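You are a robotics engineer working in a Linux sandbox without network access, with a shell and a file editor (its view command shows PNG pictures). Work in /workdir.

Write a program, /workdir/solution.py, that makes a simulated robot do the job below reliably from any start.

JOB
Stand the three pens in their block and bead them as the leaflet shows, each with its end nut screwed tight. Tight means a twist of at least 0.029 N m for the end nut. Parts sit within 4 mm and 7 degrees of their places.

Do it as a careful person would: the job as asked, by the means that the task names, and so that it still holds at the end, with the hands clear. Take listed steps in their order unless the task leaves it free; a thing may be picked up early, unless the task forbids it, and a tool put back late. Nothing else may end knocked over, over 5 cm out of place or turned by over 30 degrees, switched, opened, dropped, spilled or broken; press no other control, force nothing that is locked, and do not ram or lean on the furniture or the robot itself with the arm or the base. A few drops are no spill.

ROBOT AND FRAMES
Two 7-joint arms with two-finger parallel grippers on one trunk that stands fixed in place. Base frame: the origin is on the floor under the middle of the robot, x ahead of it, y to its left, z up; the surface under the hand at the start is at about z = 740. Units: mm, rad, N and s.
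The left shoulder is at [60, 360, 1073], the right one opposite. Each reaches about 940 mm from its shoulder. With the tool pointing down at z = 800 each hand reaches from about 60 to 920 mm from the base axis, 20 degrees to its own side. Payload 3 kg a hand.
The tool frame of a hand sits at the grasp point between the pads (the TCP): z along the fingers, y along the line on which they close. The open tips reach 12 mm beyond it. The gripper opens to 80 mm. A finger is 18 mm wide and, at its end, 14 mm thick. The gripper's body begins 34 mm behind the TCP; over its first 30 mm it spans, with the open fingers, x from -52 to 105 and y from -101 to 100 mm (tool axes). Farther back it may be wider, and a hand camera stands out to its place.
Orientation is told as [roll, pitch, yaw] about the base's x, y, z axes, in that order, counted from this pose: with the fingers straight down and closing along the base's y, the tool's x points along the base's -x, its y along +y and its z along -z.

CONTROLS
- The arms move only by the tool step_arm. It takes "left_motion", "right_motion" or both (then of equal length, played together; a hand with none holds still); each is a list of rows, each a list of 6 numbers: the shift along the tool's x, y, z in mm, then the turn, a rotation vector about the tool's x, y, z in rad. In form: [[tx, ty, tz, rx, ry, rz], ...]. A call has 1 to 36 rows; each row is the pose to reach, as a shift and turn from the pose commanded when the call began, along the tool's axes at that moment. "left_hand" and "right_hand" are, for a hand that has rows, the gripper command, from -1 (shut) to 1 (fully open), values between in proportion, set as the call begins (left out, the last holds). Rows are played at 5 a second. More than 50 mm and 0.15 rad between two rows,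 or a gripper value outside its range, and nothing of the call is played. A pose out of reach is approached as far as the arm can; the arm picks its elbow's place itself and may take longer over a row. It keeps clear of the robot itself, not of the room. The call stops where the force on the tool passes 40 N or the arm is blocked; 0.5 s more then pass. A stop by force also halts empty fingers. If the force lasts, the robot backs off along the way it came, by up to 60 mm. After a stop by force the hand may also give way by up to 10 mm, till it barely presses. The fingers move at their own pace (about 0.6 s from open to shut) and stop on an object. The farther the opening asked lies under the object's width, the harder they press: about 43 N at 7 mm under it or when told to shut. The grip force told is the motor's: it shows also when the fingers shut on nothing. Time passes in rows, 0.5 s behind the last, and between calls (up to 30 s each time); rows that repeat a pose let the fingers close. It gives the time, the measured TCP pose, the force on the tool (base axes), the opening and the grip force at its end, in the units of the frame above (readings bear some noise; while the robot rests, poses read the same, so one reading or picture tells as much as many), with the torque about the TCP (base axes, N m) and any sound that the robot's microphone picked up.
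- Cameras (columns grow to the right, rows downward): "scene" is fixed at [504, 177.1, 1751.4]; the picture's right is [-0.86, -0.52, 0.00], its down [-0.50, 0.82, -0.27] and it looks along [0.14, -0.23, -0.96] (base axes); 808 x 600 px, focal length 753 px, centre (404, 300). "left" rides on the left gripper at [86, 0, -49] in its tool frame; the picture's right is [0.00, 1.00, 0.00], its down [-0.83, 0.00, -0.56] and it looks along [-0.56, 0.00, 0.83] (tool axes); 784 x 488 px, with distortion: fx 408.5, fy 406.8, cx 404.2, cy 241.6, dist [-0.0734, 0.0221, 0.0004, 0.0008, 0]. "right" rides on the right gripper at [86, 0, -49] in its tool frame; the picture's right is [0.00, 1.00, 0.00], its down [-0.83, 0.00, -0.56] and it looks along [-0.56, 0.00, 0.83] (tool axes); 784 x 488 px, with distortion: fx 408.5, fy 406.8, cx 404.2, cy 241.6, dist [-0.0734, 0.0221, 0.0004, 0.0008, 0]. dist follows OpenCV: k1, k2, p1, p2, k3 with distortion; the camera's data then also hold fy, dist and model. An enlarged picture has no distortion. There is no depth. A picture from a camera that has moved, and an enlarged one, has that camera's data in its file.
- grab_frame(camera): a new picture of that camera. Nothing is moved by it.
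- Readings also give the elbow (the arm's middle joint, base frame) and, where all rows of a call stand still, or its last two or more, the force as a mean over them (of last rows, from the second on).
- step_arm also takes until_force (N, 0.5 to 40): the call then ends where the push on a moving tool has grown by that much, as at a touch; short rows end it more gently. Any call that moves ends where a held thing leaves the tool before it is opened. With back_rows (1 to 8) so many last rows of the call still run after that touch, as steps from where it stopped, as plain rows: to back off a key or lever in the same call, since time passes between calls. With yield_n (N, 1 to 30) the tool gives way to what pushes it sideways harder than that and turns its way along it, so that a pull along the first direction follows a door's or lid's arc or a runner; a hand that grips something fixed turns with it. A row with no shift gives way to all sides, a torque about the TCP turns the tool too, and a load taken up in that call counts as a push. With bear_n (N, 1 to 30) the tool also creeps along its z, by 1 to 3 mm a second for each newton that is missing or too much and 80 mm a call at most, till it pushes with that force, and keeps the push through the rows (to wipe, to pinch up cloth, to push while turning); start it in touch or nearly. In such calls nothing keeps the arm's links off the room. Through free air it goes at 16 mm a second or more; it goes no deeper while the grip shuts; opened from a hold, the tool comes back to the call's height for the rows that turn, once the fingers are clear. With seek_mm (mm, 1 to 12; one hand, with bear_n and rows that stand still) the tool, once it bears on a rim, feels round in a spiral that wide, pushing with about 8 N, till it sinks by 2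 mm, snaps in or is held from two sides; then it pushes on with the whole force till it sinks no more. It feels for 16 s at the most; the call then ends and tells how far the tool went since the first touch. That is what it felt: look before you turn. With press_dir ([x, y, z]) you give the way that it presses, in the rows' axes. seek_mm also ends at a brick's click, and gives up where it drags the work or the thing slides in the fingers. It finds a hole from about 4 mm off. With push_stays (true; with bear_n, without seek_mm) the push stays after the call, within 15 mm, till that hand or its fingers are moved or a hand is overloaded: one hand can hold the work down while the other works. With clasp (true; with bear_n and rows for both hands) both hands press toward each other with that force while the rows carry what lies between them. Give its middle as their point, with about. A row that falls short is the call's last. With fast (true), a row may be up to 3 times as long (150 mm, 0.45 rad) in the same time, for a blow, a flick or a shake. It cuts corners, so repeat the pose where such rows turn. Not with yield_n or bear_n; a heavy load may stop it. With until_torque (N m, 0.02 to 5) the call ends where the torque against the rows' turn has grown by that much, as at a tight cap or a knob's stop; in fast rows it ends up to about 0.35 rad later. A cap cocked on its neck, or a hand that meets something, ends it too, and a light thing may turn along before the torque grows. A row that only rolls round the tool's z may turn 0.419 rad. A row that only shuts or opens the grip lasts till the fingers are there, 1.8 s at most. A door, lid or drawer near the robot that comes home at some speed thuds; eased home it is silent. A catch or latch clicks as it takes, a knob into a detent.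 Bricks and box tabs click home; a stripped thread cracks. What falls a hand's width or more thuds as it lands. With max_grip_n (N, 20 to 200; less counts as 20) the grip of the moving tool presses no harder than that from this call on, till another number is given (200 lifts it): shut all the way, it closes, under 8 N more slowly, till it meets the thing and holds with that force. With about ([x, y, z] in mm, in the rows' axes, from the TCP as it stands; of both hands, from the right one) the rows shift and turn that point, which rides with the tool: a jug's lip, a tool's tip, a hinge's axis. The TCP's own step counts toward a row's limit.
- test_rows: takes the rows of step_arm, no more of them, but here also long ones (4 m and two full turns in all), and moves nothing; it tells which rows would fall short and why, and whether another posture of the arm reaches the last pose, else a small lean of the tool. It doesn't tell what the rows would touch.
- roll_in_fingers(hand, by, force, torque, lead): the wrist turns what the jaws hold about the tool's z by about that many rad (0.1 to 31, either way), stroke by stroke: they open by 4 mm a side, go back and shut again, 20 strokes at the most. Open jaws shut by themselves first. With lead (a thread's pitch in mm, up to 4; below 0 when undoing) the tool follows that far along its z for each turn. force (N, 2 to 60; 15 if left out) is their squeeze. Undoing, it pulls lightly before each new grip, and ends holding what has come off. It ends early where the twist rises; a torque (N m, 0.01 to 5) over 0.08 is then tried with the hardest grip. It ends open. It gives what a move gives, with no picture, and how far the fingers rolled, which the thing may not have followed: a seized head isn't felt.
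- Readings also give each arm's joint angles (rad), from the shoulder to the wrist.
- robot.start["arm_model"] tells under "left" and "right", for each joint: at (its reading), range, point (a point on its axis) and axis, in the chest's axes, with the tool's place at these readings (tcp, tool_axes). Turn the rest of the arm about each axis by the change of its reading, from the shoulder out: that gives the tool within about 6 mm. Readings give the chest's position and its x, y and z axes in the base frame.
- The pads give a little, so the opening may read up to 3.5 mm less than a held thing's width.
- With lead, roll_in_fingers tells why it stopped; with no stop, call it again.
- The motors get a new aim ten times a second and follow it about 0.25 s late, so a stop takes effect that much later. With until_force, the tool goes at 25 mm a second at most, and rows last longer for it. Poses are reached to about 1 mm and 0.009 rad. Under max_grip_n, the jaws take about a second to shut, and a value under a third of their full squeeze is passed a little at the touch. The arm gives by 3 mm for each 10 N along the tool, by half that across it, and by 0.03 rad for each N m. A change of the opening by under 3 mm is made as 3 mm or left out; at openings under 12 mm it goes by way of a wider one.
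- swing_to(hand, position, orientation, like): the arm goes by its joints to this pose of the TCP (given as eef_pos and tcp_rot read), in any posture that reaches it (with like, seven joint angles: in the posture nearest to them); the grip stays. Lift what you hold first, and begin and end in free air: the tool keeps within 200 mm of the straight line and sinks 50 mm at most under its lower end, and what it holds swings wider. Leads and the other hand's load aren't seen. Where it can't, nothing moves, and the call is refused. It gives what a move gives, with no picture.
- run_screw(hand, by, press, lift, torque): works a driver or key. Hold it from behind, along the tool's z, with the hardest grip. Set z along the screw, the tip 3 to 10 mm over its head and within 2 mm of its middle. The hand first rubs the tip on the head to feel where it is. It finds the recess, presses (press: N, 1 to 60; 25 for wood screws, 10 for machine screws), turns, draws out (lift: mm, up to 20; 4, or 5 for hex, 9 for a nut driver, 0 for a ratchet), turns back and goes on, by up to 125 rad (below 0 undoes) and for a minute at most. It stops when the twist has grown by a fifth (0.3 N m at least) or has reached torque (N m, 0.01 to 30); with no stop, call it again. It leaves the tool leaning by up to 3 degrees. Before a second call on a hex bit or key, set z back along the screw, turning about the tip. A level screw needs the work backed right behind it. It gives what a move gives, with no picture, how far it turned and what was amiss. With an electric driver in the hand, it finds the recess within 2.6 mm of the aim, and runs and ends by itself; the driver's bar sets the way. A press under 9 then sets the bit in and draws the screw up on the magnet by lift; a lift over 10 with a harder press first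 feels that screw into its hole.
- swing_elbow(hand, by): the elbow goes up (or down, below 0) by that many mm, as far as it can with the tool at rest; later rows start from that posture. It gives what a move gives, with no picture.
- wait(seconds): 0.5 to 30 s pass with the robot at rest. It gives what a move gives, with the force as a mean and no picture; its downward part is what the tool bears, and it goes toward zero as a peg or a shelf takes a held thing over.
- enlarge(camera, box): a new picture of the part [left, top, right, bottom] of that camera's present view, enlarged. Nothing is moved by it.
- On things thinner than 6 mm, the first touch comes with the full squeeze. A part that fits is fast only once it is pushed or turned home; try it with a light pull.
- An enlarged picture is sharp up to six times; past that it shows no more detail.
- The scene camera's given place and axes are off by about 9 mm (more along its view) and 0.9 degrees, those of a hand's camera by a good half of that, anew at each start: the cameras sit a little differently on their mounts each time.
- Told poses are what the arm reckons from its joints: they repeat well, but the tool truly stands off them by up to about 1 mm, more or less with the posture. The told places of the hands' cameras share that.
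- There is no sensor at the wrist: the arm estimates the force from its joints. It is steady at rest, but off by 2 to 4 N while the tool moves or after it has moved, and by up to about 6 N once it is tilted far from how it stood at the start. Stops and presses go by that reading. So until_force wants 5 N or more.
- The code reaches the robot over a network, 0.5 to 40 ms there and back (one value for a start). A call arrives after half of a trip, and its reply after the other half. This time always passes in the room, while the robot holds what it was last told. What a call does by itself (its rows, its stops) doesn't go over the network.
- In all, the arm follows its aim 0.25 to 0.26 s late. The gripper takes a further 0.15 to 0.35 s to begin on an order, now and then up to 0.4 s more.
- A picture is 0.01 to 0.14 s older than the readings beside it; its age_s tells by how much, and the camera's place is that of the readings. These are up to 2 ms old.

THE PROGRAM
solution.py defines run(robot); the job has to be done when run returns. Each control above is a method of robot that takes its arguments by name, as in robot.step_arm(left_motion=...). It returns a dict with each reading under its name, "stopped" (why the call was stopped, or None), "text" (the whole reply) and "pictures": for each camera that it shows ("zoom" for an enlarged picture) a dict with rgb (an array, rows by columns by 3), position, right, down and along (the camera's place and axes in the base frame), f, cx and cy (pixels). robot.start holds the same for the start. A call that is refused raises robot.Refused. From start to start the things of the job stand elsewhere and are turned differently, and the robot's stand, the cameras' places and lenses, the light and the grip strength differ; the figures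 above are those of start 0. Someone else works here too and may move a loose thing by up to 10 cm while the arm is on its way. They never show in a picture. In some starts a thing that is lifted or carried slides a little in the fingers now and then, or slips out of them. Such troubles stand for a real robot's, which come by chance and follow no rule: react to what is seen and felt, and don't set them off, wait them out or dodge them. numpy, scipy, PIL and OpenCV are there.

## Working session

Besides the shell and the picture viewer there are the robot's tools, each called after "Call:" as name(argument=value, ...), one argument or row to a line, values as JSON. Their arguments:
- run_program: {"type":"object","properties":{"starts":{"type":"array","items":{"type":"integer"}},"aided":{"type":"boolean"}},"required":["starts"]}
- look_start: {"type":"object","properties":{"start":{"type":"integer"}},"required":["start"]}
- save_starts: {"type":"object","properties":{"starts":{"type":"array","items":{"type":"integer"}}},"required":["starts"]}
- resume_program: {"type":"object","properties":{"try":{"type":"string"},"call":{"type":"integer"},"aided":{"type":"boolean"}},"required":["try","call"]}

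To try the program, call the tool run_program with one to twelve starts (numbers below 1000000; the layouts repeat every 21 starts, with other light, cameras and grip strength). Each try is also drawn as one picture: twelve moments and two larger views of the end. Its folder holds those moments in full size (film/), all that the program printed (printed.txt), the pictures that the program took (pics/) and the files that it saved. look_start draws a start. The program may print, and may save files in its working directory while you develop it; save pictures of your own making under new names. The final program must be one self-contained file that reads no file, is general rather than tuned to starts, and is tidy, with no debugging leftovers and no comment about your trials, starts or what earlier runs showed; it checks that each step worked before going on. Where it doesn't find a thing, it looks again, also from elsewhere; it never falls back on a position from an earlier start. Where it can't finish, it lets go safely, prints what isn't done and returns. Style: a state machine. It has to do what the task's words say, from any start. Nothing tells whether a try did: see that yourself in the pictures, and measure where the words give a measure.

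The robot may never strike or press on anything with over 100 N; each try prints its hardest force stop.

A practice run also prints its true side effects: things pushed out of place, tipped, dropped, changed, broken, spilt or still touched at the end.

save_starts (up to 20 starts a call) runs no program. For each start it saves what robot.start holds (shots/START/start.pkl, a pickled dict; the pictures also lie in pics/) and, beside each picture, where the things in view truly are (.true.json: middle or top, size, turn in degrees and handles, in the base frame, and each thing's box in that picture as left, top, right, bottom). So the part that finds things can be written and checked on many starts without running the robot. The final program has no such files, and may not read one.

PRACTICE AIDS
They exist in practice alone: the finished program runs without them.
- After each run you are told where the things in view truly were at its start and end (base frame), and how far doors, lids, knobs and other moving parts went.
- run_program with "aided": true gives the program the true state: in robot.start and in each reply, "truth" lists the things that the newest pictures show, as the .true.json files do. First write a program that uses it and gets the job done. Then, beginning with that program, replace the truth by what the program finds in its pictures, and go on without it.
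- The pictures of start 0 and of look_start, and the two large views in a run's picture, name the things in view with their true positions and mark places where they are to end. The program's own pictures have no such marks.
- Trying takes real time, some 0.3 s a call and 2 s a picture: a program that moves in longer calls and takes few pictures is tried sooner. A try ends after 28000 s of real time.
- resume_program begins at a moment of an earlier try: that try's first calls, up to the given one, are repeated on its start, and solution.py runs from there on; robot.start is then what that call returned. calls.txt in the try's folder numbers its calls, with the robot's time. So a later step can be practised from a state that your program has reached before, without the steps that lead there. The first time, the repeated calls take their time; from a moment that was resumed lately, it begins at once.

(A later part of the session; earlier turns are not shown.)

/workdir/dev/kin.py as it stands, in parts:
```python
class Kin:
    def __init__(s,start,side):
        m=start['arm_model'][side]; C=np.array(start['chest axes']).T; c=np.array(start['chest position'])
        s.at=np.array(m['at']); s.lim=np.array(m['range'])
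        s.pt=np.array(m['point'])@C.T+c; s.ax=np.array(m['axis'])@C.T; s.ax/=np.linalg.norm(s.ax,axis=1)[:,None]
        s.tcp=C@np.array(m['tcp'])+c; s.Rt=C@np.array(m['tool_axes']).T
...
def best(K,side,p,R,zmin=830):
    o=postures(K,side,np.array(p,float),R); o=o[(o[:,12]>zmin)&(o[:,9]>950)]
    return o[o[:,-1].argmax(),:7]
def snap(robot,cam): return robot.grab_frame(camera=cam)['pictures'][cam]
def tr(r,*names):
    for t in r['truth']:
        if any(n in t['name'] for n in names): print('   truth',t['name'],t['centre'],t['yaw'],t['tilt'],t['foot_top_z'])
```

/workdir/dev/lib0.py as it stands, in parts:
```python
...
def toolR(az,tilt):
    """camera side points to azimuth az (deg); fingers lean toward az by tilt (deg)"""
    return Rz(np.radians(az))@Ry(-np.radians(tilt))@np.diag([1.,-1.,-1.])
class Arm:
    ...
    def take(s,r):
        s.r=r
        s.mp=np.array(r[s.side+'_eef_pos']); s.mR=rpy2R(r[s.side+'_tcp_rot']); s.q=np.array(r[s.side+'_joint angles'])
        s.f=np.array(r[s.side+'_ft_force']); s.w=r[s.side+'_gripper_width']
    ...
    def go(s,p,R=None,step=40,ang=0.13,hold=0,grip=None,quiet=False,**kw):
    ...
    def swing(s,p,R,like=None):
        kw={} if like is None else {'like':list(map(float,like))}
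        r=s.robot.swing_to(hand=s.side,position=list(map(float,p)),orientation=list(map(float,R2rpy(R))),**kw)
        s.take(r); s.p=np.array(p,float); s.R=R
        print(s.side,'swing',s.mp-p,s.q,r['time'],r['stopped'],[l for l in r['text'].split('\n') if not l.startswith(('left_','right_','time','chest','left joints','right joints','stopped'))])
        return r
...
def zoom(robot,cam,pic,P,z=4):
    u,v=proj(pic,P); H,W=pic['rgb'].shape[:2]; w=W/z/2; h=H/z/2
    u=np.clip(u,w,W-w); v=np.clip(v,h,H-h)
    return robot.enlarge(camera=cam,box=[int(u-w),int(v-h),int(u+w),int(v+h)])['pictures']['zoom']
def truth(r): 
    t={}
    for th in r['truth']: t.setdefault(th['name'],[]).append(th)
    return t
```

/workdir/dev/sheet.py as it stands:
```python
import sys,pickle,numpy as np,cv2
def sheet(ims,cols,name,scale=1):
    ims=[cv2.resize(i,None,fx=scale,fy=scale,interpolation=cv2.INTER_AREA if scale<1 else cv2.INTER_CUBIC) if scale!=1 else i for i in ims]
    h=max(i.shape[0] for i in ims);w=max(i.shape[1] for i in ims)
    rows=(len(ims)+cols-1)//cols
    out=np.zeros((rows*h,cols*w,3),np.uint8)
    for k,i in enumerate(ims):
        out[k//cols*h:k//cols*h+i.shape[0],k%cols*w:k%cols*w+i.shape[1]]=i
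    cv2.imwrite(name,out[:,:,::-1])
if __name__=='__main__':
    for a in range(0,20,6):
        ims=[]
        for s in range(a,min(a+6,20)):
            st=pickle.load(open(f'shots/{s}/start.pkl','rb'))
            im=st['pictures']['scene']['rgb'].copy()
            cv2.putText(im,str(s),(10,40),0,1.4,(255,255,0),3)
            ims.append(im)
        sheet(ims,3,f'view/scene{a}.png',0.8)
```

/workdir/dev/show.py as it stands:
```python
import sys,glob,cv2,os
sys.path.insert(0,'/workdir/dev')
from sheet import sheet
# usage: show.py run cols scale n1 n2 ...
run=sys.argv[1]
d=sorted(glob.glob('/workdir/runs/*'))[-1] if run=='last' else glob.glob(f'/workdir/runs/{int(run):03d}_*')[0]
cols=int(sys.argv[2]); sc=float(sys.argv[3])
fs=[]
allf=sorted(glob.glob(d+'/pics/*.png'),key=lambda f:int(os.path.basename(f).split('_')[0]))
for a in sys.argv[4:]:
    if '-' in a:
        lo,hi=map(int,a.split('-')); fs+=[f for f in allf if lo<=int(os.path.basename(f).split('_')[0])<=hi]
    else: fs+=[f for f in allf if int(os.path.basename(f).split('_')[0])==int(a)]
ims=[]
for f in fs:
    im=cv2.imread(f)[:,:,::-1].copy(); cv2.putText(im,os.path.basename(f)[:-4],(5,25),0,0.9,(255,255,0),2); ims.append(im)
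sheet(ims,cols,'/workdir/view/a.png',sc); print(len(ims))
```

Call:
run_program(
  starts=[2],
  aided=true,
)

```text
start 2: the program ran to its end; ended at 98 s after 87 calls; force stops 0; side effects: bp teal nut is still touched; picture: runs/009_start2/film.png
truly, at the start (base frame, mm): pen block middle [740.0, 60.0, 763.0], turned -90.0 degrees; pink pen middle [716.0, 352.0, 759.0], turned -85.0 degrees; white round bead middle [616.0, -182.0, 750.0], turned -64.0 degrees; red diamond bead middle [640.0, -121.0, 750.0], turned -36.0 degrees; yellow round bead middle [842.0, -4.0, 750.0], turned -24.0 degrees; teal pen middle [720.0, 301.0, 759.0], turned -85.0 degrees; blue barrel bead middle [787.0, -376.0, 750.0], turned -138.0 degrees; white diamond bead middle [827.0, -75.0, 750.0], turned 94.0 degrees; green round bead middle [660.0, -35.0, 750.0], turned 77.0 degrees; black pen middle [712.0, 401.0, 759.0], turned -85.0 degrees; orange round bead middle [832.0, -399.0, 750.0], turned 154.0 degrees; purple barrel bead middle [601.0, -21.0, 750.0], turned -171.0 degrees; pink diamond bead middle [706.0, -240.0, 758.0], turned -88.0 degrees; end nut middle [756.0, -238.0, 756.0], turned -88.0 degrees; end nut middle [754.0, -190.0, 756.0], turned -88.0 degrees; end nut middle [800.0, -270.0, 754.0], turned -89.0 degrees
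truly, at the end (base frame, mm): pen block middle [740.0, 60.0, 763.0], turned -90.0 degrees; pink pen middle [740.0, 60.0, 822.0], turned -102.0 degrees; white round bead middle [616.0, -182.0, 750.0], turned -64.0 degrees; red diamond bead middle [740.0, 60.0, 860.0], turned -33.0 degrees; yellow round bead middle [842.0, -4.0, 750.0], turned -24.0 degrees; teal pen middle [720.0, 303.0, 759.0], turned -85.0 degrees; blue barrel bead middle [787.0, -376.0, 750.0], turned -138.0 degrees; white diamond bead middle [827.0, -75.0, 750.0], turned 94.0 degrees; green round bead middle [740.0, 60.0, 840.0], turned 80.0 degrees; black pen middle [711.0, 403.0, 759.0], turned -85.0 degrees; orange round bead middle [832.0, -399.0, 750.0], turned 154.0 degrees; purple barrel bead middle [740.0, 60.0, 880.0], turned -171.0 degrees; pink diamond bead middle [706.0, -240.0, 758.0], turned -88.0 degrees; end nut middle [756.0, -238.0, 756.0], turned -88.0 degrees; end nut middle [740.0, 60.0, 909.0], turned -88.0 degrees; end nut middle [799.0, -270.0, 754.0], turned -177.0 degrees
ot=[-2.  0.  0.] F=[ 1.5  0.7 -0.5] T=[0.01 0.25 0.11] w=21.2 g=18.9 stop=None []
right go [740.2  59.  915. ] n=1 t=59.0 err=[0.6 0.1 0.4] rot=[-2.  0. -2.] F=[ 0.9  0.1 -0.7] T=[-0.05  0.05  0.14] w=21.2 g=19.7 stop=None []
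right go [739.6  58.9 914.6] n=1 t=59.7 err=[ 0.3  0.  -0.6] rot=[-2.  0. -2.] F=[ 1.2 -1.6 -0.7] T=[0.13 0.1  0.19] w=21.2 g=19.1 stop=None []
   truth pink pen [740.0, 59.0, 822.0] -102.0 0 [748.0, 896.0]
   truth red diamond bead [740.0, 59.0, 911.0] -35.0 0 [901.0, 921.0]
right go [739.6  58.9 880.6] n=12 t=62.7 err=[0.3 0.1 0. ] rot=[-2.  0. -2.] F=[1.  0.1 0. ] T=[0.   0.18 0.23] w=21.2 g=19.4 stop=None []
right go [739.6  58.9 880.6] n=4 t=64.5 err=[ 0.4  0.1 -0.2] rot=[-2.  0. -2.] F=[1.  0.1 0.1] T=[-0.01  0.18  0.23] w=36.2 g=0.0 stop=None []
   truth pink pen [740.0, 60.0, 822.0] -102.0 0 [748.0, 896.0]
   truth red diamond bead [741.0, 60.0, 860.0] -33.0 0 [850.0, 870.0]
right go [601.  -21.  753.5] n=5 t=71.7 err=[0.5 0.2 0.1] rot=[-2.  0.  0.] F=[ 0.4  0.8 -1.3] T=[-0.07  0.09  0.21] w=16.5 g=19.1 stop=None []
right go [740.5  59.  915.6] n=1 t=75.7 err=[0.2 0.  0.1] rot=[-2.  0.  0.] F=[ 0.2 -0.4 -1.5] T=[0.14 0.05 0.2 ] w=16.5 g=18.9 stop=None []
right go [740.3  59.  915.5] n=1 t=76.4 err=[0.3 0.  0.3] rot=[-2.  0.  0.] F=[ 0.1 -0.3 -1.3] T=[0.14 0.06 0.23] w=16.5 g=18.9 stop=None []
   truth pink pen [740.0, 60.0, 822.0] -102.0 0 [748.0, 896.0]
   truth purple barrel bead [740.0, 59.0, 912.0] -171.0 0 [902.0, 922.0]
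right go [740.3  59.  881.5] n=12 t=79.4 err=[ 0.8 -0.2  1.7] rot=[-0. -2.  0.] F=[2.  0.2 3.5] T=[-0.06  0.23  0.22] w=16.5 g=19.7 stop=None []
right go [740.3  59.  881.5] n=4 t=81.2 err=[ 0.8 -0.2 -0.2] rot=[-0. -2.  0.] F=[0.4 0.3 0.5] T=[-0.11  0.11  0.19] w=35.5 g=0.1 stop=None []
   truth pink pen [740.0, 60.0, 822.0] -102.0 0 [748.0, 896.0]
   truth purple barrel bead [740.0, 60.0, 880.0] -171.0 0 [870.0, 890.0]
[ 754. -190.  756.]
right go [ 754. -190.  762.] n=5 t=91.9 err=[ 0.2 -0.5  0.6] rot=[-2. -2. -0.] F=[0.3 0.  0.7] T=[-0.04  0.05  0.12] w=12.5 g=17.2 stop=None []
right go [ 754. -190.  786.] n=3 t=93.0 err=[-0.2 -0.4 -0.1] rot=[-2. -2. -0.] F=[-0.7  0.5 -0.6] T=[-0.05  0.11  0.14] w=12.5 g=17.4 stop=None []
right go [740.2  59.  915.6] n=1 t=97.2 err=[ 0.9 -0.1  0.4] rot=[-0. -2.  0.] F=[ 0.3 -0.3 -0.5] T=[0.19 0.03 0.04] w=12.5 g=16.9 stop=None []
right go [739.3  59.1 915.2] n=1 t=97.9 err=[0.4 0.3 0. ] rot=[-0. -2.  0.] F=[ 0.8 -0.1 -0.6] T=[0.2  0.06 0.16] w=12.5 g=17.3 stop=None []
```

```bash
cd /workdir; d=$(ls -d runs/* | tail -1); cat $d/printed.txt | cut -c1-250 | head -22; python3 dev/show.py last 4 0.5 $(ls $d/pics | grep zoom.png | cut -c1-3)
```

```text
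left swing [ 0.08 -0.68 -0.05] [ 1.29  0.7  -0.98  1.78 -1.99  0.3  -0.42] 17.2 None []
left go [734.02  59.48 833.55] n=5 t=20.2 err=[-0.12  0.22 -0.15] rot=[-1.99  1.83 -1.43] F=[-1.9  0.4 -0.4] T=[-0.07 -0.13  0.16] w=9.9 g=32.7 stop=None []
left swing [-0.3  0.2  0.1] [-0.95  0.78  1.26  1.74 -0.78  1.23 -1.06] 31.0 None []
   truth pen block [740.0, 60.0, 763.0] -90.0 0 [740.0, 786.0]
   truth pink pen [740.0, 59.0, 822.0] -101.0 0 [748.0, 896.0]
right go [660.  -35.  753.5] n=5 t=38.3 err=[ 0.7 -0.3 -0.3] rot=[-1.99  3.   -4.  ] F=[-0.7  1.2  0.1] T=[-0.07  0.04  0.14] w=20.1 g=18.0 stop=None []
right go [740.7  59.  915.2] n=1 t=42.0 err=[ 0.7 -0.3  0.6] rot=[-2.  2. -4.] F=[ 0.3 -0.1 -0.3] T=[-0.01  0.1   0.2 ] w=20.1 g=18.0 stop=None []
right go [740.   59.3 914.6] n=1 t=42.7 err=[ 0.3 -0.5 -0.3] rot=[-2.  2. -4.] F=[ 0.6 -0.6 -0.2] T=[0.09 0.11 0.21] w=20.1 g=17.8 stop=None []
   truth pink pen [740.0, 59.0, 822.0] -101.0 0 [748.0, 896.0]
   truth green round bead [740.0, 59.0, 911.0] 77.0 0 [901.0, 921.0]
right go [740.   59.3 880.6] n=12 t=45.7 err=[ 0.6  0.2 -0.2] rot=[-2.  2. -4.] F=[-0.3  0.1  0.6] T=[-0.04  0.05  0.16] w=20.1 g=17.6 stop=None []
right go [740.   59.3 880.6] n=4 t=47.4 err=[ 0.6  0.2 -0.2] rot=[-2.  2. -4.] F=[-0.2  0.1  0.6] T=[-0.07  0.07  0.15] w=36.1 g=0.0 stop=None []
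   truth pink pen [740.0, 59.0, 822.0] -102.0 0 [748.0, 896.0]
   truth green round bead [740.0, 59.0, 840.0] 81.0 0 [830.0, 850.0]
right go [ 640.  -121.   753.5] n=5 t=54.7 err=[ 0.2  0.2 -0.5] rot=[-2.  0.  0.] F=[ 1.5  0.7 -0.5] T=[0.01 0.25 0.11] w=21.2 g=18.9 stop=None []
right go [740.2  59.  915. ] n=1 t=59.0 err=[0.6 0.1 0.4] rot=[-2.  0. -2.] F=[ 0.9  0.1 -0.7] T=[-0.05  0.05  0.14] w=21.2 g=19.7 stop=None []
right go [739.6  58.9 914.6] n=1 t=59.7 err=[ 0.3  0.  -0.6] rot=[-2.  0. -2.] F=[ 1.2 -1.6 -0.7] T=[0.13 0.1  0.19] w=21.2 g=19.1 stop=None []
   truth pink pen [740.0, 59.0, 822.0] -102.0 0 [748.0, 896.0]
   truth red diamond bead [740.0, 59.0, 911.0] -35.0 0 [901.0, 921.0]
right go [739.6  58.9 880.6] n=12 t=62.7 err=[0.3 0.1 0. ] rot=[-2.  0. -2.] F=[1.  0.1 0. ] T=[0.   0.18 0.23] w=21.2 g=19.4 stop=None []
right go [739.6  58.9 880.6] n=4 t=64.5 err=[ 0.4  0.1 -0.2] rot=[-2.  0. -2.] F=[1.  0.1 0.1] T=[-0.01  0.18  0.23] w=36.2 g=0.0 stop=None []
   truth pink pen [740.0, 60.0, 822.0] -102.0 0 [748.0, 896.0]
12
```

View /workdir/view/a.png

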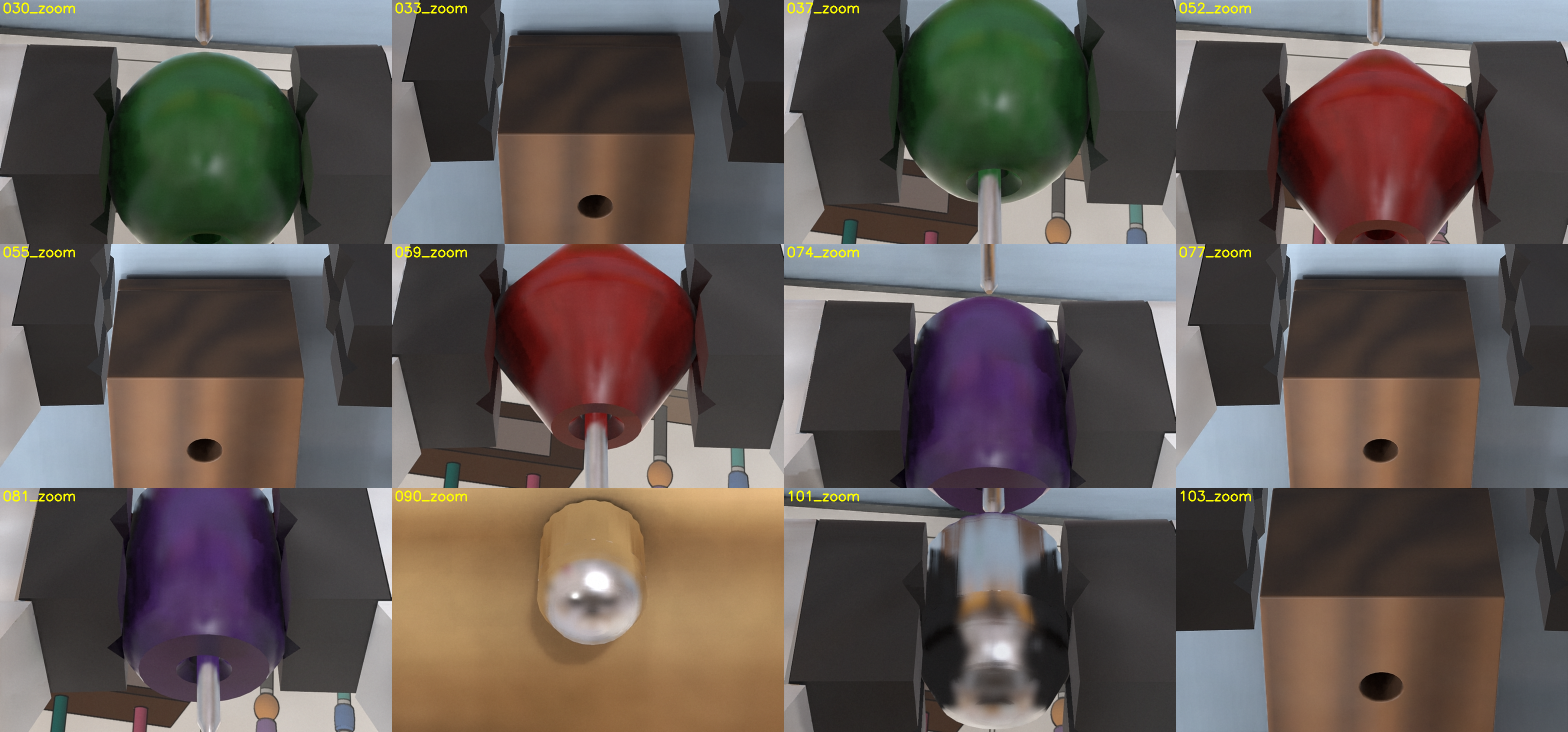

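```bash
cd /workdir; cat > dev/e4.py <<'E'
def txt(r): return [l for l in r['text'].split('\n') if not l.startswith(('left_','right_','time','chest','left joints','right joints'))]
def run(robot):
    A=Arm(robot,'right')
    def look():
        r=robot.enlarge(camera='right',box=[310,330,510,470]); tr(r,'pink pen'); 
        print('   nut',[(t['centre'],t['yaw'],t['tilt']) for t in r['truth'] if t['name']=='end nut' and t['centre'][2]>800])
    for k in range(5):
        r=A.go(A.p+[0,0,-2.5],step=1,hold=2,until_force=6)
        if r['stopped']: break
    look()
    for k in range(3):
        r=robot.roll_in_fingers(hand='right',by=6.3,force=15,torque=0.04,lead=0.4); A.take(r)
        print(r['time'],A.mp,r['right_tcp_rot'],A.f,r['right_torque'],A.w,txt(r)); look()
E
cat dev/lib0.py dev/kin.py dev/e4.py > solution.py
```

```text
(no output)
```

Call:
resume_program(
  try="runs/009_start2",
  call=83,
  aided=true,
)

```text
start 2: the program ran to its end; ended at 205 s after 12 calls; force stops 0; side effects: none; picture: runs/010_start2/film.png
truly, at the start (base frame, mm): pen block middle [740.0, 60.0, 763.0], turned -90.0 degrees; pink pen middle [716.0, 352.0, 759.0], turned -85.0 degrees; white round bead middle [616.0, -182.0, 750.0], turned -64.0 degrees; red diamond bead middle [640.0, -121.0, 750.0], turned -36.0 degrees; yellow round bead middle [842.0, -4.0, 750.0], turned -24.0 degrees; teal pen middle [720.0, 301.0, 759.0], turned -85.0 degrees; blue barrel bead middle [787.0, -376.0, 750.0], turned -138.0 degrees; white diamond bead middle [827.0, -75.0, 750.0], turned 94.0 degrees; green round bead middle [660.0, -35.0, 750.0], turned 77.0 degrees; black pen middle [712.0, 401.0, 759.0], turned -85.0 degrees; orange round bead middle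 [832.0, -399.0, 750.0], turned 154.0 degrees; purple barrel bead middle [601.0, -21.0, 750.0], turned -171.0 degrees; pink diamond bead middle [706.0, -240.0, 758.0], turned -88.0 degrees; end nut middle [756.0, -238.0, 756.0], turned -88.0 degrees; end nut middle [754.0, -190.0, 756.0], turned -88.0 degrees; end nut middle [800.0, -270.0, 754.0], turned -89.0 degrees
truly, at the end (base frame, mm): pen block middle [740.0, 60.0, 763.0], turned -90.0 degrees; pink pen middle [741.0, 60.0, 822.0], turned 166.0 degrees; white round bead middle [616.0, -182.0, 750.0], turned -64.0 degrees; red diamond bead middle [743.0, 59.0, 860.0], turned -126.0 degrees; yellow round bead middle [842.0, -4.0, 750.0], turned -24.0 degrees; teal pen middle [720.0, 303.0, 759.0], turned -85.0 degrees; blue barrel bead middle [787.0, -376.0, 750.0], turned -138.0 degrees; white diamond bead middle [827.0, -75.0, 750.0], turned 94.0 degrees; green round bead middle [743.0, 59.0, 840.0], turned -13.0 degrees; black pen middle [711.0, 403.0, 759.0], turned -85.0 degrees; orange round bead middle [832.0, -399.0, 750.0], turned 154.0 degrees; purple barrel bead middle [744.0, 59.0, 880.0], turned 96.0 degrees; pink diamond bead middle [706.0, -240.0, 758.0], turned -88.0 degrees; end nut middle [756.0, -238.0, 756.0], turned -88.0 degrees; end nut middle [744.0, 59.0, 900.0], turned -80.0 degrees; end nut middle [799.0, -270.0, 754.0], turned -177.0 degrees
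right go [739.7  59.4 912.9] n=5 t=99.4 err=[ 0.2 -0.2  0.1] rot=[0. 0. 0.] F=[ 0.5 -0.2 -1. ] T=[0.21 0.03 0.15] w=12.5 g=17.1 stop=None []
right go [739.7  59.4 910.4] n=5 t=100.9 err=[ 0.1 -0.3 -0.2] rot=[0. 0. 0.] F=[ 1.2 -0.5 -0.5] T=[0.24 0.11 0.19] w=12.5 g=17.0 stop=None []
right go [739.7  59.4 907.9] n=5 t=102.5 err=[ 0.4 -0.1 -0.3] rot=[0. 0. 0.] F=[ 0.8 -0.4 -1.6] T=[0.22 0.09 0.21] w=12.5 g=17.5 stop=None []
right go [739.7  59.4 905.4] n=5 t=104.0 err=[0.6 0.1 1.6] rot=[ 0. -1.  0.] F=[ 0.8 -0.7  2.2] T=[0.22 0.1  0.2 ] w=12.5 g=17.1 stop=None []
right go [739.7  59.4 902.9] n=5 t=105.5 err=[1.  0.3 4. ] rot=[ 0. -3.  0.] F=[ 0.9 -0.9  4.6] T=[0.22 0.09 0.18] w=12.5 g=17.5 stop=None []
   truth pink pen [740.0, 60.0, 822.0] -101.0 0 [748.0, 896.0]
   nut [([741.0, 60.0, 900.0], -88.0, 0)]
135.7 [740.3  59.9 906.6] [0.007, -0.002, -0.016] [-0.4  0.9 -0.6] [0.08, -0.01, 0.26] 21.4 ['fingers rolled: 6.301', 'strokes: 3']
   truth pink pen [742.0, 60.0, 822.0] -9.0 2 [748.0, 896.0]
   nut [([744.0, 59.0, 900.0], -86.0, 2)]
174.0 [739.7  59.6 905.9] [0.016, -0.002, -0.019] [ 0.7 -0.2  0.5] [-0.11, 0.08, 0.27] 21.4 ['fingers rolled: 6.301', 'strokes: 5']
   truth pink pen [741.0, 59.0, 822.0] 98.0 2 [748.0, 896.0]
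   nut [([744.0, 58.0, 900.0], -82.0, 2)]
205.2 [739.3  59.4 905.7] [0.018, -0.003, -0.033] [ 0.4  1.2 -1.6] [0.03, 0.06, 0.09] 21.4 ['fingers rolled: 6.301', 'strokes: 3']
   truth pink pen [741.0, 60.0, 822.0] 166.0 2 [748.0, 896.0]
   nut [([744.0, 59.0, 900.0], -80.0, 2)]
```

```bash
cd /workdir; cat > dev/e5.py <<'E'
def txt(r): return [l for l in r['text'].split('\n') if not l.startswith(('left_','right_','time','chest','left joints','right joints'))]
def run(robot):
    A=Arm(robot,'right'); L=Arm(robot,'left'); st=robot.start
    K=Kin(st if 'arm_model' in st else START,'left')
    def look():
        r=robot.enlarge(camera='right',box=[310,330,510,470]); tr(r,'pink pen'); 
        print('   nut',[(t['centre'],t['yaw'],t['tilt']) for t in r['truth'] if t['name']=='end nut' and t['centre'][2]>800])
        return r
    p0=A.mp.copy()
    A.go(A.p+[0,0,30],quiet=True); A.go(A.p+[-50,-300,30],quiet=True)
    L.go([700,330,1000],quiet=True)
    R=toolR(0,88); p=np.array([736,59.5,817])
    L.swing(np.array([640,200,1000.]),R,best(K,'left',[640,200,1000],R)*0+[1.0,0.5,-0.6,1.95,-2.15,0.7,-0.4])
    L.go(p+[-60,0,60],grip=30); L.go(p+[-40,0,0]); L.go(p,step=8,until_force=8)
    L.go(L.p,grip=0,hold=4,max_grip_n=25)
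    snap(robot,'left')
    A.go(p0+[0,0,40]); r=look()
    t=truth(r)['pink pen'][0]
    A.go(p0); A.go(A.p+p0-A.mp); look()
    robot.enlarge(camera='scene',box=[250,130,520,380])
    for k in range(5):
        r=A.go(A.p+[0,0,-2.5],step=1,hold=2,until_force=6)
        if r['stopped']: break
    look()
    for k in range(7):
        t=time.time(); r=robot.roll_in_fingers(hand='right',by=6.3,force=15,torque=0.04,lead=0.4); A.take(r)
        print(r['time'],round(time.time()-t),A.mp,r['right_tcp_rot'],A.f,r['right_torque'],r['left_torque'],A.w,txt(r)); look()
        if r['fingers rolled']<6: break
    robot.enlarge(camera='scene',box=[250,130,520,380])
E
python3 - <<'E'
import pickle
s=pickle.load(open('/workdir/shots/2/start.pkl','rb'))
open('/workdir/dev/st2.py','w').write('START='+repr({k:s[k] for k in ('arm_model','chest axes','chest position')})+'\n')
E
cat dev/lib0.py dev/kin.py dev/st2.py dev/e5.py > solution.py
```

```text
(no output)
```

Call:
resume_program(
  try="runs/009_start2",
  call=83,
  aided=true,
)

```text
start 2: the program ran to its end; ended at 398 s after 34 calls; force stops 0; side effects: bp pink pen is still touched; picture: runs/011_start2/film.png
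truly, at the start (base frame, mm): pen block middle [740.0, 60.0, 763.0], turned -90.0 degrees; pink pen middle [716.0, 352.0, 759.0], turned -85.0 degrees; white round bead middle [616.0, -182.0, 750.0], turned -64.0 degrees; red diamond bead middle [640.0, -121.0, 750.0], turned -36.0 degrees; yellow round bead middle [842.0, -4.0, 750.0], turned -24.0 degrees; teal pen middle [720.0, 301.0, 759.0], turned -85.0 degrees; blue barrel bead middle [787.0, -376.0, 750.0], turned -138.0 degrees; white diamond bead middle [827.0, -75.0, 750.0], turned 94.0 degrees; green round bead middle [660.0, -35.0, 750.0], turned 77.0 degrees; black pen middle [712.0, 401.0, 759.0], turned -85.0 degrees; orange round bead middle [832.0, -399.0, 750.0], turned 154.0 degrees; purple barrel bead middle [601.0, -21.0, 750.0], turned -171.0 degrees; pink diamond bead middle [706.0, -240.0, 758.0], turned -88.0 degrees; end nut middle [756.0, -238.0, 756.0], turned -88.0 degrees; end nut middle [754.0, -190.0, 756.0], turned -88.0 degrees; end nut middle [800.0, -270.0, 754.0], turned -89.0 degrees
truly, at the end (base frame, mm): pen block middle [739.0, 60.0, 763.0], turned -90.0 degrees; pink pen middle [739.0, 59.0, 822.0], turned -102.0 degrees; white round bead middle [616.0, -182.0, 750.0], turned -64.0 degrees; red diamond bead middle [741.0, 59.0, 860.0], turned -34.0 degrees; yellow round bead middle [842.0, -4.0, 750.0], turned -24.0 degrees; blue barrel bead middle [787.0, -376.0, 750.0], turned -138.0 degrees; white diamond bead middle [827.0, -75.0, 750.0], turned 94.0 degrees; green round bead middle [740.0, 60.0, 840.0], turned 79.0 degrees; orange round bead middle [832.0, -399.0, 750.0], turned 154.0 degrees; purple barrel bead middle [741.0, 59.0, 880.0], turned -169.0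 degrees; pink diamond bead middle [706.0, -240.0, 758.0], turned -88.0 degrees; end nut middle [756.0, -238.0, 756.0], turned -88.0 degrees; end nut middle [741.0, 59.0, 898.0], turned -58.0 degrees; end nut middle [799.0, -270.0, 754.0], turned -177.0 degrees; leaflet middle [1018.0, 56.0, 873.0], turned -96.0 degrees; bead board middle [755.0, -214.0, 748.0], turned -88.0 degrees
[748.0, 896.0]
   nut [([739.0, 60.0, 909.0], -88.0, 0)]
right go [739.2  59.7 913. ] n=5 t=120.9 err=[ 0.5 -0.5 -0.2] rot=[0. 0. 0.] F=[-0.7 -0.6  0.2] T=[-0.06 -0.02  0.25] w=12.5 g=17.3 stop=None []
right go [739.2  59.7 910.5] n=5 t=122.4 err=[ 0.1 -0.6 -0.2] rot=[0. 0. 0.] F=[ 0.6  0.  -0.4] T=[-0.06  0.12  0.22] w=12.5 g=17.4 stop=None []
right go [739.2  59.7 908. ] n=5 t=123.9 err=[-0.1 -0.5 -0.6] rot=[0. 0. 0.] F=[ 0.  -0.1 -1. ] T=[-0.05  0.08  0.25] w=12.4 g=16.6 stop=None []
right go [739.2  59.7 905.5] n=5 t=125.4 err=[ 0.1 -0.3  1.8] rot=[0. 0. 0.] F=[-0.4 -0.3  3.2] T=[-0.08  0.09  0.25] w=12.4 g=17.1 stop=None []
right go [739.2  59.7 903. ] n=5 t=126.9 err=[0.8 0.  4.1] rot=[ 0. -1.  0.] F=[-1.4 -0.8  5.6] T=[-0.07  0.04  0.24] w=12.4 g=17.5 stop=None []
   truth pink pen [740.0, 60.0, 822.0] -102.0 0 [748.0, 896.0]
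   nut [([740.0, 60.0, 900.0], -82.0, 0)]
158.2 65 [739.9  59.4 906.4] [0.01, 0.0, -0.016] [ 0.  -0.8 -1.5] [0.07, 0.17, 0.13] [0.01, -0.2, 0.24] 21.4 ['fingers rolled: 6.301', 'strokes: 3']
   truth pink pen [739.0, 60.0, 822.0] -101.0 0 [748.0, 896.0]
   nut [([739.0, 60.0, 900.0], -80.0, 0)]
222.7 141 [740.1  58.6 905.2] [-0.011, -0.005, 3.14] [ 0.3  0.7 -2. ] [-0.12, 0.11, 0.14] [-0.07, 0.0, 0.12] 21.4 ['fingers rolled: 6.301', 'strokes: 10']
   truth pink pen [739.0, 59.0, 822.0] -102.0 0 [748.0, 896.0]
   nut [([739.0, 59.0, 900.0], -79.0, 0)]
253.8 71 [740.4  58.8 905. ] [0.007, 0.005, -0.005] [ 0.8 -0.7 -0.3] [0.1, 0.14, 0.33] [-0.09, -0.08, 0.13] 21.3 ['fingers rolled: 6.301', 'strokes: 5']
   truth pink pen [739.0, 59.0, 822.0] -102.0 1 [748.0, 896.0]
   nut [([740.0, 59.0, 899.0], -78.0, 1)]
292.9 83 [741.4  58.9 904.6] [0.016, 0.0, -0.009] [-0.2  0.1 -1.5] [0.0, 0.05, 0.12] [0.02, -0.16, 0.03] 21.3 ['fingers rolled: 6.301', 'strokes: 5']
   truth pink pen [739.0, 59.0, 822.0] -101.0 0 [748.0, 896.0]
   nut [([740.0, 59.0, 899.0], -79.0, 0)]
331.9 91 [740.6  58.4 904.6] [0.019, 0.004, -0.008] [-0.5  0.5 -0.1] [0.06, 0.06, 0.23] [-0.11, -0.03, 0.26] 21.3 ['fingers rolled: 6.301', 'strokes: 5']
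   truth pink pen [739.0, 59.0, 822.0] -101.0 1 [748.0, 896.0]
   nut [([740.0, 59.0, 898.0], -78.0, 1)]
398.2 153 [741.5  58.3 905.4] [-0.023, -0.004, -2.81] [ 0.8  1.9 -1.4] [-0.29, 0.12, 0.18] [-0.16, -0.01, 0.14] 21.3 ['fingers rolled: 5.917', 'strokes: 10', 'stopped: the twist at the wrist rose to the torque asked for']
   truth pink pen [739.0, 59.0, 822.0] -102.0 1 [748.0, 896.0]
   nut [([741.0, 59.0, 898.0], -58.0, 1)]
```

```bash
cd /workdir; head -12 runs/011_start2/printed.txt | cut -c1-200; cat runs/011_start2/calls.txt | sed -n '96,106p' | tr '\n' ';'; cat > dev/e6.py <<'E'
def txt(r): return [l for l in r['text'].split('\n') if not l.startswith(('left_','right_','time','chest','left joints','right joints'))]
def run(robot):
    A=Arm(robot,'right')
    def look():
        r=robot.enlarge(camera='scene',box=[300,180,450,300])
        print('   ',[(t['centre'],t['yaw'],t['tilt']) for t in r['truth'] if t['name'] in('end nut','pink pen') and t['centre'][2]>800])
    def spin(a,grip=None,step=0.41,**kw):
        n=int(np.ceil(abs(a)/step)); rows=[[0,0,0,0,0,a*k/n] for k in range(1,n+1)]
        y0=A.mR.copy(); t=time.time()
        r=robot.step_arm(right_motion=rows,**kw); A.take(r)
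        print(f"spin {a:.2f} t={r['time']} real={time.time()-t:.0f} got {Rot.from_matrix(y0.T@A.mR).as_rotvec()[2]%(2*np.pi):.2f}",A.mp,A.f,r['right_torque'][2],A.q[6],A.w,[x[:90] for x in txt(r)]); return r
    def grip(w,**kw):
        r=robot.step_arm(right_motion=[[0]*6],right_hand=w/40-1,**kw); A.take(r)
    r=robot.step_arm(right_motion=[[0,0,-2.5,0,0,0]]); A.take(r)
    spin(1.0,until_torque=0.04); grip(22); spin(-4.8); look()
    for k in range(10):
        grip(0,max_grip_n=20)
        r=spin(4.8,until_torque=0.04)
        if r['stopped']: break
        grip(22); spin(-4.8)
    look()
    for tq in (0.03,0.04,0.05,0.06,0.08,0.1,0.13,0.16,0.2):
        if A.q[6]>0.5:
            grip(22); spin(-3.5); grip(0)
        print(tq); r=spin(1.0,step=0.05,until_torque=tq); look()
E
cat dev/lib0.py dev/kin.py dev/st2.py dev/e6.py > solution.py; python3 - <<'E'
import cv2,glob
f=sorted(glob.glob('/workdir/runs/011_start2/pics/*zoom.png')); l=glob.glob('/workdir/runs/011_start2/pics/*left.png')
print([x[-12:] for x in f],l)
E
```

```text
left swing [-0.3  0.1 -0.2] [ 1.47  0.34 -1.1   2.41 -2.67  0.89  0.03] 106.9 None []
left go [676.   59.5 877. ] n=5 t=108.4 err=[-0.1 -0.2 -0.2] rot=[-4.35 -2.4   1.67] F=[-2.   0.7 -0.1] T=[ 0.06  0.14 -0.05] w=29.9 g=0.1 stop=None []
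left go [696.   59.5 817. ] n=2 t=110.0 err=[0.  0.  0.6] rot=[-3.09 -0.24 -2.35] F=[-2.   0.5 -1.5] T=[-0.03 -0.08  0.1 ] w=29.9 g=0.1 stop=None []
left go [736.   59.5 817. ] n=5 t=112.2 err=[0.4 0.6 0.2] rot=[-2.68  0.79 -1.36] F=[-1.9 -1.2 -0.3] T=[-0.23 -0.19  0.22] w=29.9 g=0.1 stop=None []
left go [736.   59.5 817. ] n=5 t=115.4 err=[0.2 0.3 0.5] rot=[-2.19 -0.18 -0.37] F=[-3.  -0.1  2. ] T=[ 0.03 -0.09  0.09] w=10.0 g=22.6 stop=None []
right go [739.7  59.4 955.4] n=8 t=117.7 err=[ 0.5 -0.7 -0.2] rot=[-2. -1. -1.] F=[ 1.9 -1.3 -0.9] T=[0.14 0.22 0.23] w=12.5 g=17.9 stop=None []
   truth pink pen [740.0, 60.0, 822.0] -102.0 0 [748.0, 896.0]
   nut [([740.0, 59.0, 949.0], -88.0, 0)]
right go [739.7  59.4 915.4] n=1 t=118.6 err=[ 0.5 -0.3 -0.1] rot=[0. 0. 0.] F=[-0.6  0.8 -1.4] T=[-0.09 -0.02  0.28] w=12.5 g=17.2 stop=None []
right go [739.2  59.7 915.5] n=1 t=119.3 err=[-0.1 -0.2 -0.2] rot=[0. 0. 0.] F=[ 0.3 -0.1 -1. ] T=[-0.06  0.04  0.28] w=12.5 g=17.3 stop=None []
   truth pink pen [740.0, 60.0, 822.0] -102.0 0 [748.0, 896.0]
   nut [([739.0, 60.0, 909.0], -88.0, 0)]
96 119.3 s step_arm;97 119.3 s enlarge;98 119.3 s enlarge;99 120.9 s step_arm;100 122.4 s step_arm;101 123.9 s step_arm;102 125.4 s step_arm;103 126.9 s step_arm;104 126.9 s enlarge;105 158.2 s roll_in_fingers;106 158.2 s enlarge;['114_zoom.png', '117_zoom.png', '118_zoom.png', '125_zoom.png', '128_zoom.png', '131_zoom.png', '134_zoom.png', '137_zoom.png', '140_zoom.png', '143_zoom.png', '144_zoom.png'] ['/workdir/runs/011_start2/pics/112_left.png']
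```

Call:
resume_program(
  try="runs/011_start2",
  call=103,
  aided=true,
)

```text
start 2: the program ran to its end; ended at 172 s after 29 calls; force stops 0; side effects: bp pink pen is still touched; bp teal nut is still touched; picture: runs/012_start2/film.png
truly, at the start (base frame, mm): pen block middle [740.0, 60.0, 763.0], turned -90.0 degrees; pink pen middle [716.0, 352.0, 759.0], turned -85.0 degrees; white round bead middle [616.0, -182.0, 750.0], turned -64.0 degrees; red diamond bead middle [640.0, -121.0, 750.0], turned -36.0 degrees; yellow round bead middle [842.0, -4.0, 750.0], turned -24.0 degrees; teal pen middle [720.0, 301.0, 759.0], turned -85.0 degrees; blue barrel bead middle [787.0, -376.0, 750.0], turned -138.0 degrees; white diamond bead middle [827.0, -75.0, 750.0], turned 94.0 degrees; green round bead middle [660.0, -35.0, 750.0], turned 77.0 degrees; black pen middle [712.0, 401.0, 759.0], turned -85.0 degrees; orange round bead middle [832.0, -399.0, 750.0], turned 154.0 degrees; purple barrel bead middle [601.0, -21.0, 750.0], turned -171.0 degrees; pink diamond bead middle [706.0, -240.0, 758.0], turned -88.0 degrees; end nut middle [756.0, -238.0, 756.0], turned -88.0 degrees; end nut middle [754.0, -190.0, 756.0], turned -88.0 degrees; end nut middle [800.0, -270.0, 754.0], turned -89.0 degrees
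truly, at the end (base frame, mm): pen block middle [740.0, 60.0, 763.0], turned -90.0 degrees; pink pen middle [740.0, 60.0, 822.0], turned -102.0 degrees; white round bead middle [616.0, -182.0, 750.0], turned -64.0 degrees; red diamond bead middle [740.0, 60.0, 860.0], turned -33.0 degrees; yellow round bead middle [842.0, -4.0, 750.0], turned -24.0 degrees; teal pen middle [720.0, 303.0, 759.0], turned -85.0 degrees; blue barrel bead middle [787.0, -376.0, 750.0], turned -138.0 degrees; white diamond bead middle [827.0, -75.0, 750.0], turned 94.0 degrees; green round bead middle [740.0, 60.0, 840.0], turned 80.0 degrees; black pen middle [711.0, 403.0, 759.0], turned -85.0 degrees; orange round bead middle [832.0, -399.0, 750.0], turned 154.0 degrees; purple barrel bead middle [739.0, 60.0, 880.0], turned -168.0 degrees; pink diamond bead middle [706.0, -240.0, 758.0], turned -88.0 degrees; end nut middle [756.0, -238.0, 756.0], turned -88.0 degrees; end nut middle [739.0, 60.0, 900.0], turned -153.0 degrees; end nut middle [799.0, -270.0, 754.0], turned -177.0 degrees
 real=4 got 1.64 [738.9  59.3 906.7] [0.  0.2 0.8] 0.17 -1.812 12.4 ['stopped in row 6 (right hand): the torque grew by the amount asked; the commanded pose is ']
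    [([739.0, 60.0, 822.0], -102.0, 1), ([738.0, 60.0, 900.0], 147.0, 1)]
0.03
spin 1.00 t=140.3 real=11 got 0.97 [739.5  58.8 906.6] [-1.6 -1.6 -0.1] 0.09 -0.876 12.4 ['stopped in row 20 (right hand): the torque grew by the amount asked; the commanded pose is']
    [([740.0, 60.0, 822.0], -102.0, 1), ([739.0, 60.0, 900.0], 91.0, 1)]
0.04
spin 1.00 t=141.3 real=2 got 0.05 [739.4  58.9 906.6] [-1.3 -1.1 -0.7] 0.13 -0.826 12.4 ['stopped in row 3 (right hand): the torque grew by the amount asked; the commanded pose is ']
    [([740.0, 60.0, 822.0], -102.0, 1), ([739.0, 60.0, 900.0], 88.0, 1)]
0.05
spin 1.00 t=143.1 real=4 got 0.24 [739.3  59.1 906.6] [-0.7  1.  -0.5] 0.06 -0.593 12.4 ['stopped in row 7 (right hand): the torque grew by the amount asked; the commanded pose is ']
    [([740.0, 60.0, 822.0], -102.0, 1), ([739.0, 60.0, 900.0], 74.0, 1)]
0.06
spin 1.00 t=144.2 real=3 got 0.08 [739.4  58.9 906.6] [-0.6 -0.4 -1. ] 0.2 -0.52 12.4 ['stopped in row 3 (right hand): the torque grew by the amount asked; the commanded pose is ']
    [([740.0, 60.0, 822.0], -102.0, 1), ([739.0, 60.0, 900.0], 70.0, 1)]
0.08
spin 1.00 t=149.1 real=12 got 1.00 [739.2  59.2 906.6] [-1.2  0.6  0.5] 0.14 0.442 12.4 []
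    [([740.0, 60.0, 822.0], -102.0, 1), ([739.0, 60.0, 900.0], 13.0, 1)]
0.1
spin 1.00 t=152.8 real=9 got 0.71 [739.3  59.6 906.6] [ 0.9 -0.5 -1.1] 0.17 1.124 12.4 ['stopped in row 16 (right hand): the torque grew by the amount asked; the commanded pose is']
    [([740.0, 60.0, 822.0], -102.0, 1), ([739.0, 60.0, 900.0], -28.0, 1)]
spin -3.50 t=156.2 real=5 got 2.78 [739.2  59.2 906.8] [ 0.3  1.1 -1.2] 0.07 -2.262 22.4 []
0.13
spin 1.00 t=162.2 real=12 got 0.60 [739.3  59.7 907.1] [ 0.3  1.  -2. ] 0.11 -1.665 12.2 ['stopped in row 13 (right hand): the torque grew by the amount asked; the commanded pose is']
    [([740.0, 60.0, 822.0], -102.0, 1), ([739.0, 60.0, 900.0], -62.0, 1)]
0.16
spin 1.00 t=167.2 real=14 got 1.00 [739.7  59.7 907.1] [ 0.1  0.2 -0.3] -0.01 -0.703 12.2 []
    [([740.0, 60.0, 822.0], -102.0, 1), ([739.0, 60.0, 900.0], -120.0, 1)]
0.2
spin 1.00 t=171.7 real=11 got 0.58 [739.8  59.5 907.1] [ 0.5 -0.7 -1.7] 0.17 -0.148 12.2 ['stopped in row 13 (right hand): the torque grew by the amount asked; the commanded pose is']
    [([740.0, 60.0, 822.0], -102.0, 1), ([739.0, 60.0, 900.0], -153.0, 1)]
```

```bash
cd /workdir; head -32 runs/012_start2/printed.txt | cut -c1-200;  python3 dev/show.py 11 2 0.7 112 118 117 143
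```

```text
spin 1.00 t=128.8 real=4 got 0.66 [738.7  59.4 907.2] [-0.5  1.8  1.1] 0.17 1.241 12.4 ['stopped in row 3 (right hand): the torque grew by the amount asked; the commanded pose is ']
spin -4.80 t=132.6 real=5 got 1.48 [738.4  59.5 906.8] [ 0.1  1.  -1.2] 0.24 -3.416 22.4 []
    [([739.0, 59.0, 822.0], -102.0, 0), ([739.0, 59.0, 900.0], -120.0, 0)]
spin 4.80 t=135.6 real=4 got 1.64 [738.9  59.3 906.7] [0.  0.2 0.8] 0.17 -1.812 12.4 ['stopped in row 6 (right hand): the torque grew by the amount asked; the commanded pose is ']
    [([739.0, 60.0, 822.0], -102.0, 1), ([738.0, 60.0, 900.0], 147.0, 1)]
0.03
spin 1.00 t=140.3 real=11 got 0.97 [739.5  58.8 906.6] [-1.6 -1.6 -0.1] 0.09 -0.876 12.4 ['stopped in row 20 (right hand): the torque grew by the amount asked; the commanded pose is']
    [([740.0, 60.0, 822.0], -102.0, 1), ([739.0, 60.0, 900.0], 91.0, 1)]
0.04
spin 1.00 t=141.3 real=2 got 0.05 [739.4  58.9 906.6] [-1.3 -1.1 -0.7] 0.13 -0.826 12.4 ['stopped in row 3 (right hand): the torque grew by the amount asked; the commanded pose is ']
    [([740.0, 60.0, 822.0], -102.0, 1), ([739.0, 60.0, 900.0], 88.0, 1)]
0.05
spin 1.00 t=143.1 real=4 got 0.24 [739.3  59.1 906.6] [-0.7  1.  -0.5] 0.06 -0.593 12.4 ['stopped in row 7 (right hand): the torque grew by the amount asked; the commanded pose is ']
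    [([740.0, 60.0, 822.0], -102.0, 1), ([739.0, 60.0, 900.0], 74.0, 1)]
0.06
spin 1.00 t=144.2 real=3 got 0.08 [739.4  58.9 906.6] [-0.6 -0.4 -1. ] 0.2 -0.52 12.4 ['stopped in row 3 (right hand): the torque grew by the amount asked; the commanded pose is ']
    [([740.0, 60.0, 822.0], -102.0, 1), ([739.0, 60.0, 900.0], 70.0, 1)]
0.08
spin 1.00 t=149.1 real=12 got 1.00 [739.2  59.2 906.6] [-1.2  0.6  0.5] 0.14 0.442 12.4 []
    [([740.0, 60.0, 822.0], -102.0, 1), ([739.0, 60.0, 900.0], 13.0, 1)]
0.1
spin 1.00 t=152.8 real=9 got 0.71 [739.3  59.6 906.6] [ 0.9 -0.5 -1.1] 0.17 1.124 12.4 ['stopped in row 16 (right hand): the torque grew by the amount asked; the commanded pose is']
    [([740.0, 60.0, 822.0], -102.0, 1), ([739.0, 60.0, 900.0], -28.0, 1)]
spin -3.50 t=156.2 real=5 got 2.78 [739.2  59.2 906.8] [ 0.3  1.1 -1.2] 0.07 -2.262 22.4 []
0.13
spin 1.00 t=162.2 real=12 got 0.60 [739.3  59.7 907.1] [ 0.3  1.  -2. ] 0.11 -1.665 12.2 ['stopped in row 13 (right hand): the torque grew by the amount asked; the commanded pose is']
    [([740.0, 60.0, 822.0], -102.0, 1), ([739.0, 60.0, 900.0], -62.0, 1)]
0.16
spin 1.00 t=167.2 real=14 got 1.00 [739.7  59.7 907.1] [ 0.1  0.2 -0.3] -0.01 -0.703 12.2 []
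    [([740.0, 60.0, 822.0], -102.0, 1), ([739.0, 60.0, 900.0], -120.0, 1)]
0.2
spin 1.00 t=171.7 real=11 got 0.58 [739.8  59.5 907.1] [ 0.5 -0.7 -1.7] 0.17 -0.148 12.2 ['stopped in row 13 (right hand): the torque grew by the amount asked; the commanded pose is']
4
```

View /workdir/view/a.png

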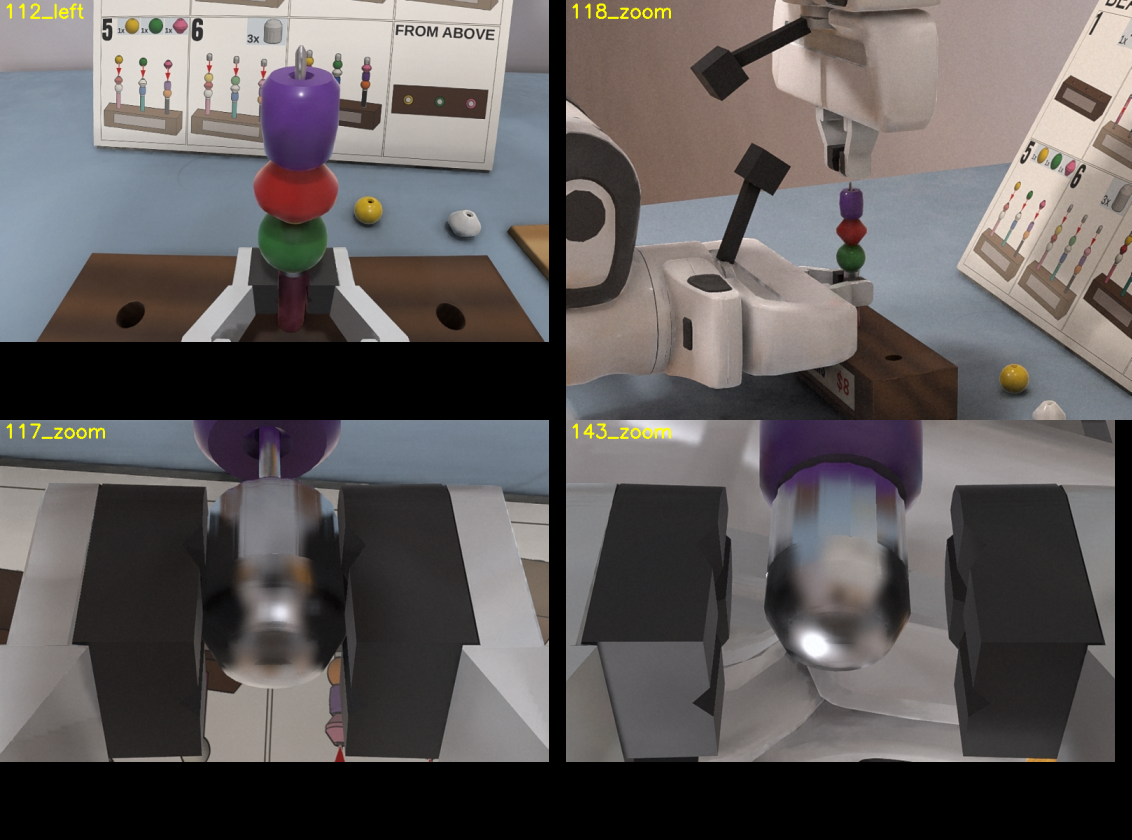

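```bash
cd /workdir; cat > dev/e7.py <<'E'
def txt(r): return [l for l in r['text'].split('\n') if not l.startswith(('left_','right_','time','chest','left joints','right joints'))]
def run(robot):
    A=Arm(robot,'right')
    def look():
        r=robot.enlarge(camera='left',box=[330,0,540,140])
        print('   ',[(t['centre'],t['yaw'],t['tilt']) for t in r['truth'] if t['name'] in('end nut','pink pen') and t['centre'][2]>800])
    def spin(a,grip=None,step=0.41,**kw):
        n=int(np.ceil(abs(a)/step)); rows=[[0,0,0,0,0,a*k/n] for k in range(1,n+1)]
        y0=A.mR.copy(); t=time.time()
        r=robot.step_arm(right_motion=rows,**kw); A.take(r)
        if a>0: print(f"spin {a:.2f} t={r['time']} real={time.time()-t:.0f} got {Rot.from_matrix(y0.T@A.mR).as_rotvec()[2]%(2*np.pi):.2f}",A.mp,A.f,A.q[6],A.w,[x[:90] for x in txt(r)]); return r
    def grip(w,**kw):
        r=robot.step_arm(right_motion=[[0]*6],right_hand=w/40-1,**kw); A.take(r)
    grip(22); spin(-3.1); look()
    for k in range(5):
        grip(0,max_grip_n=20); spin(4.8); grip(22); spin(-4.8 if k<4 else -3); look()
    for f,tq in ((15,0.04),(15,0.04),(15,0.04),(15,0.06),(15,0.08),(15,0.12),(15,0.18),(15,0.3)):
        t=time.time(); r=robot.roll_in_fingers(hand='right',by=6.3,force=f,torque=tq,lead=0.35); A.take(r)
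        print(f,tq,r['time'],round(time.time()-t),A.mp,A.q[6],txt(r)); look()
        if 'crack' in r['text']: break
E
cat dev/lib0.py dev/kin.py dev/st2.py dev/e7.py > solution.py; tail -1 runs/012_start2/calls.txt
```

```text
132 171.7 s enlarge
```

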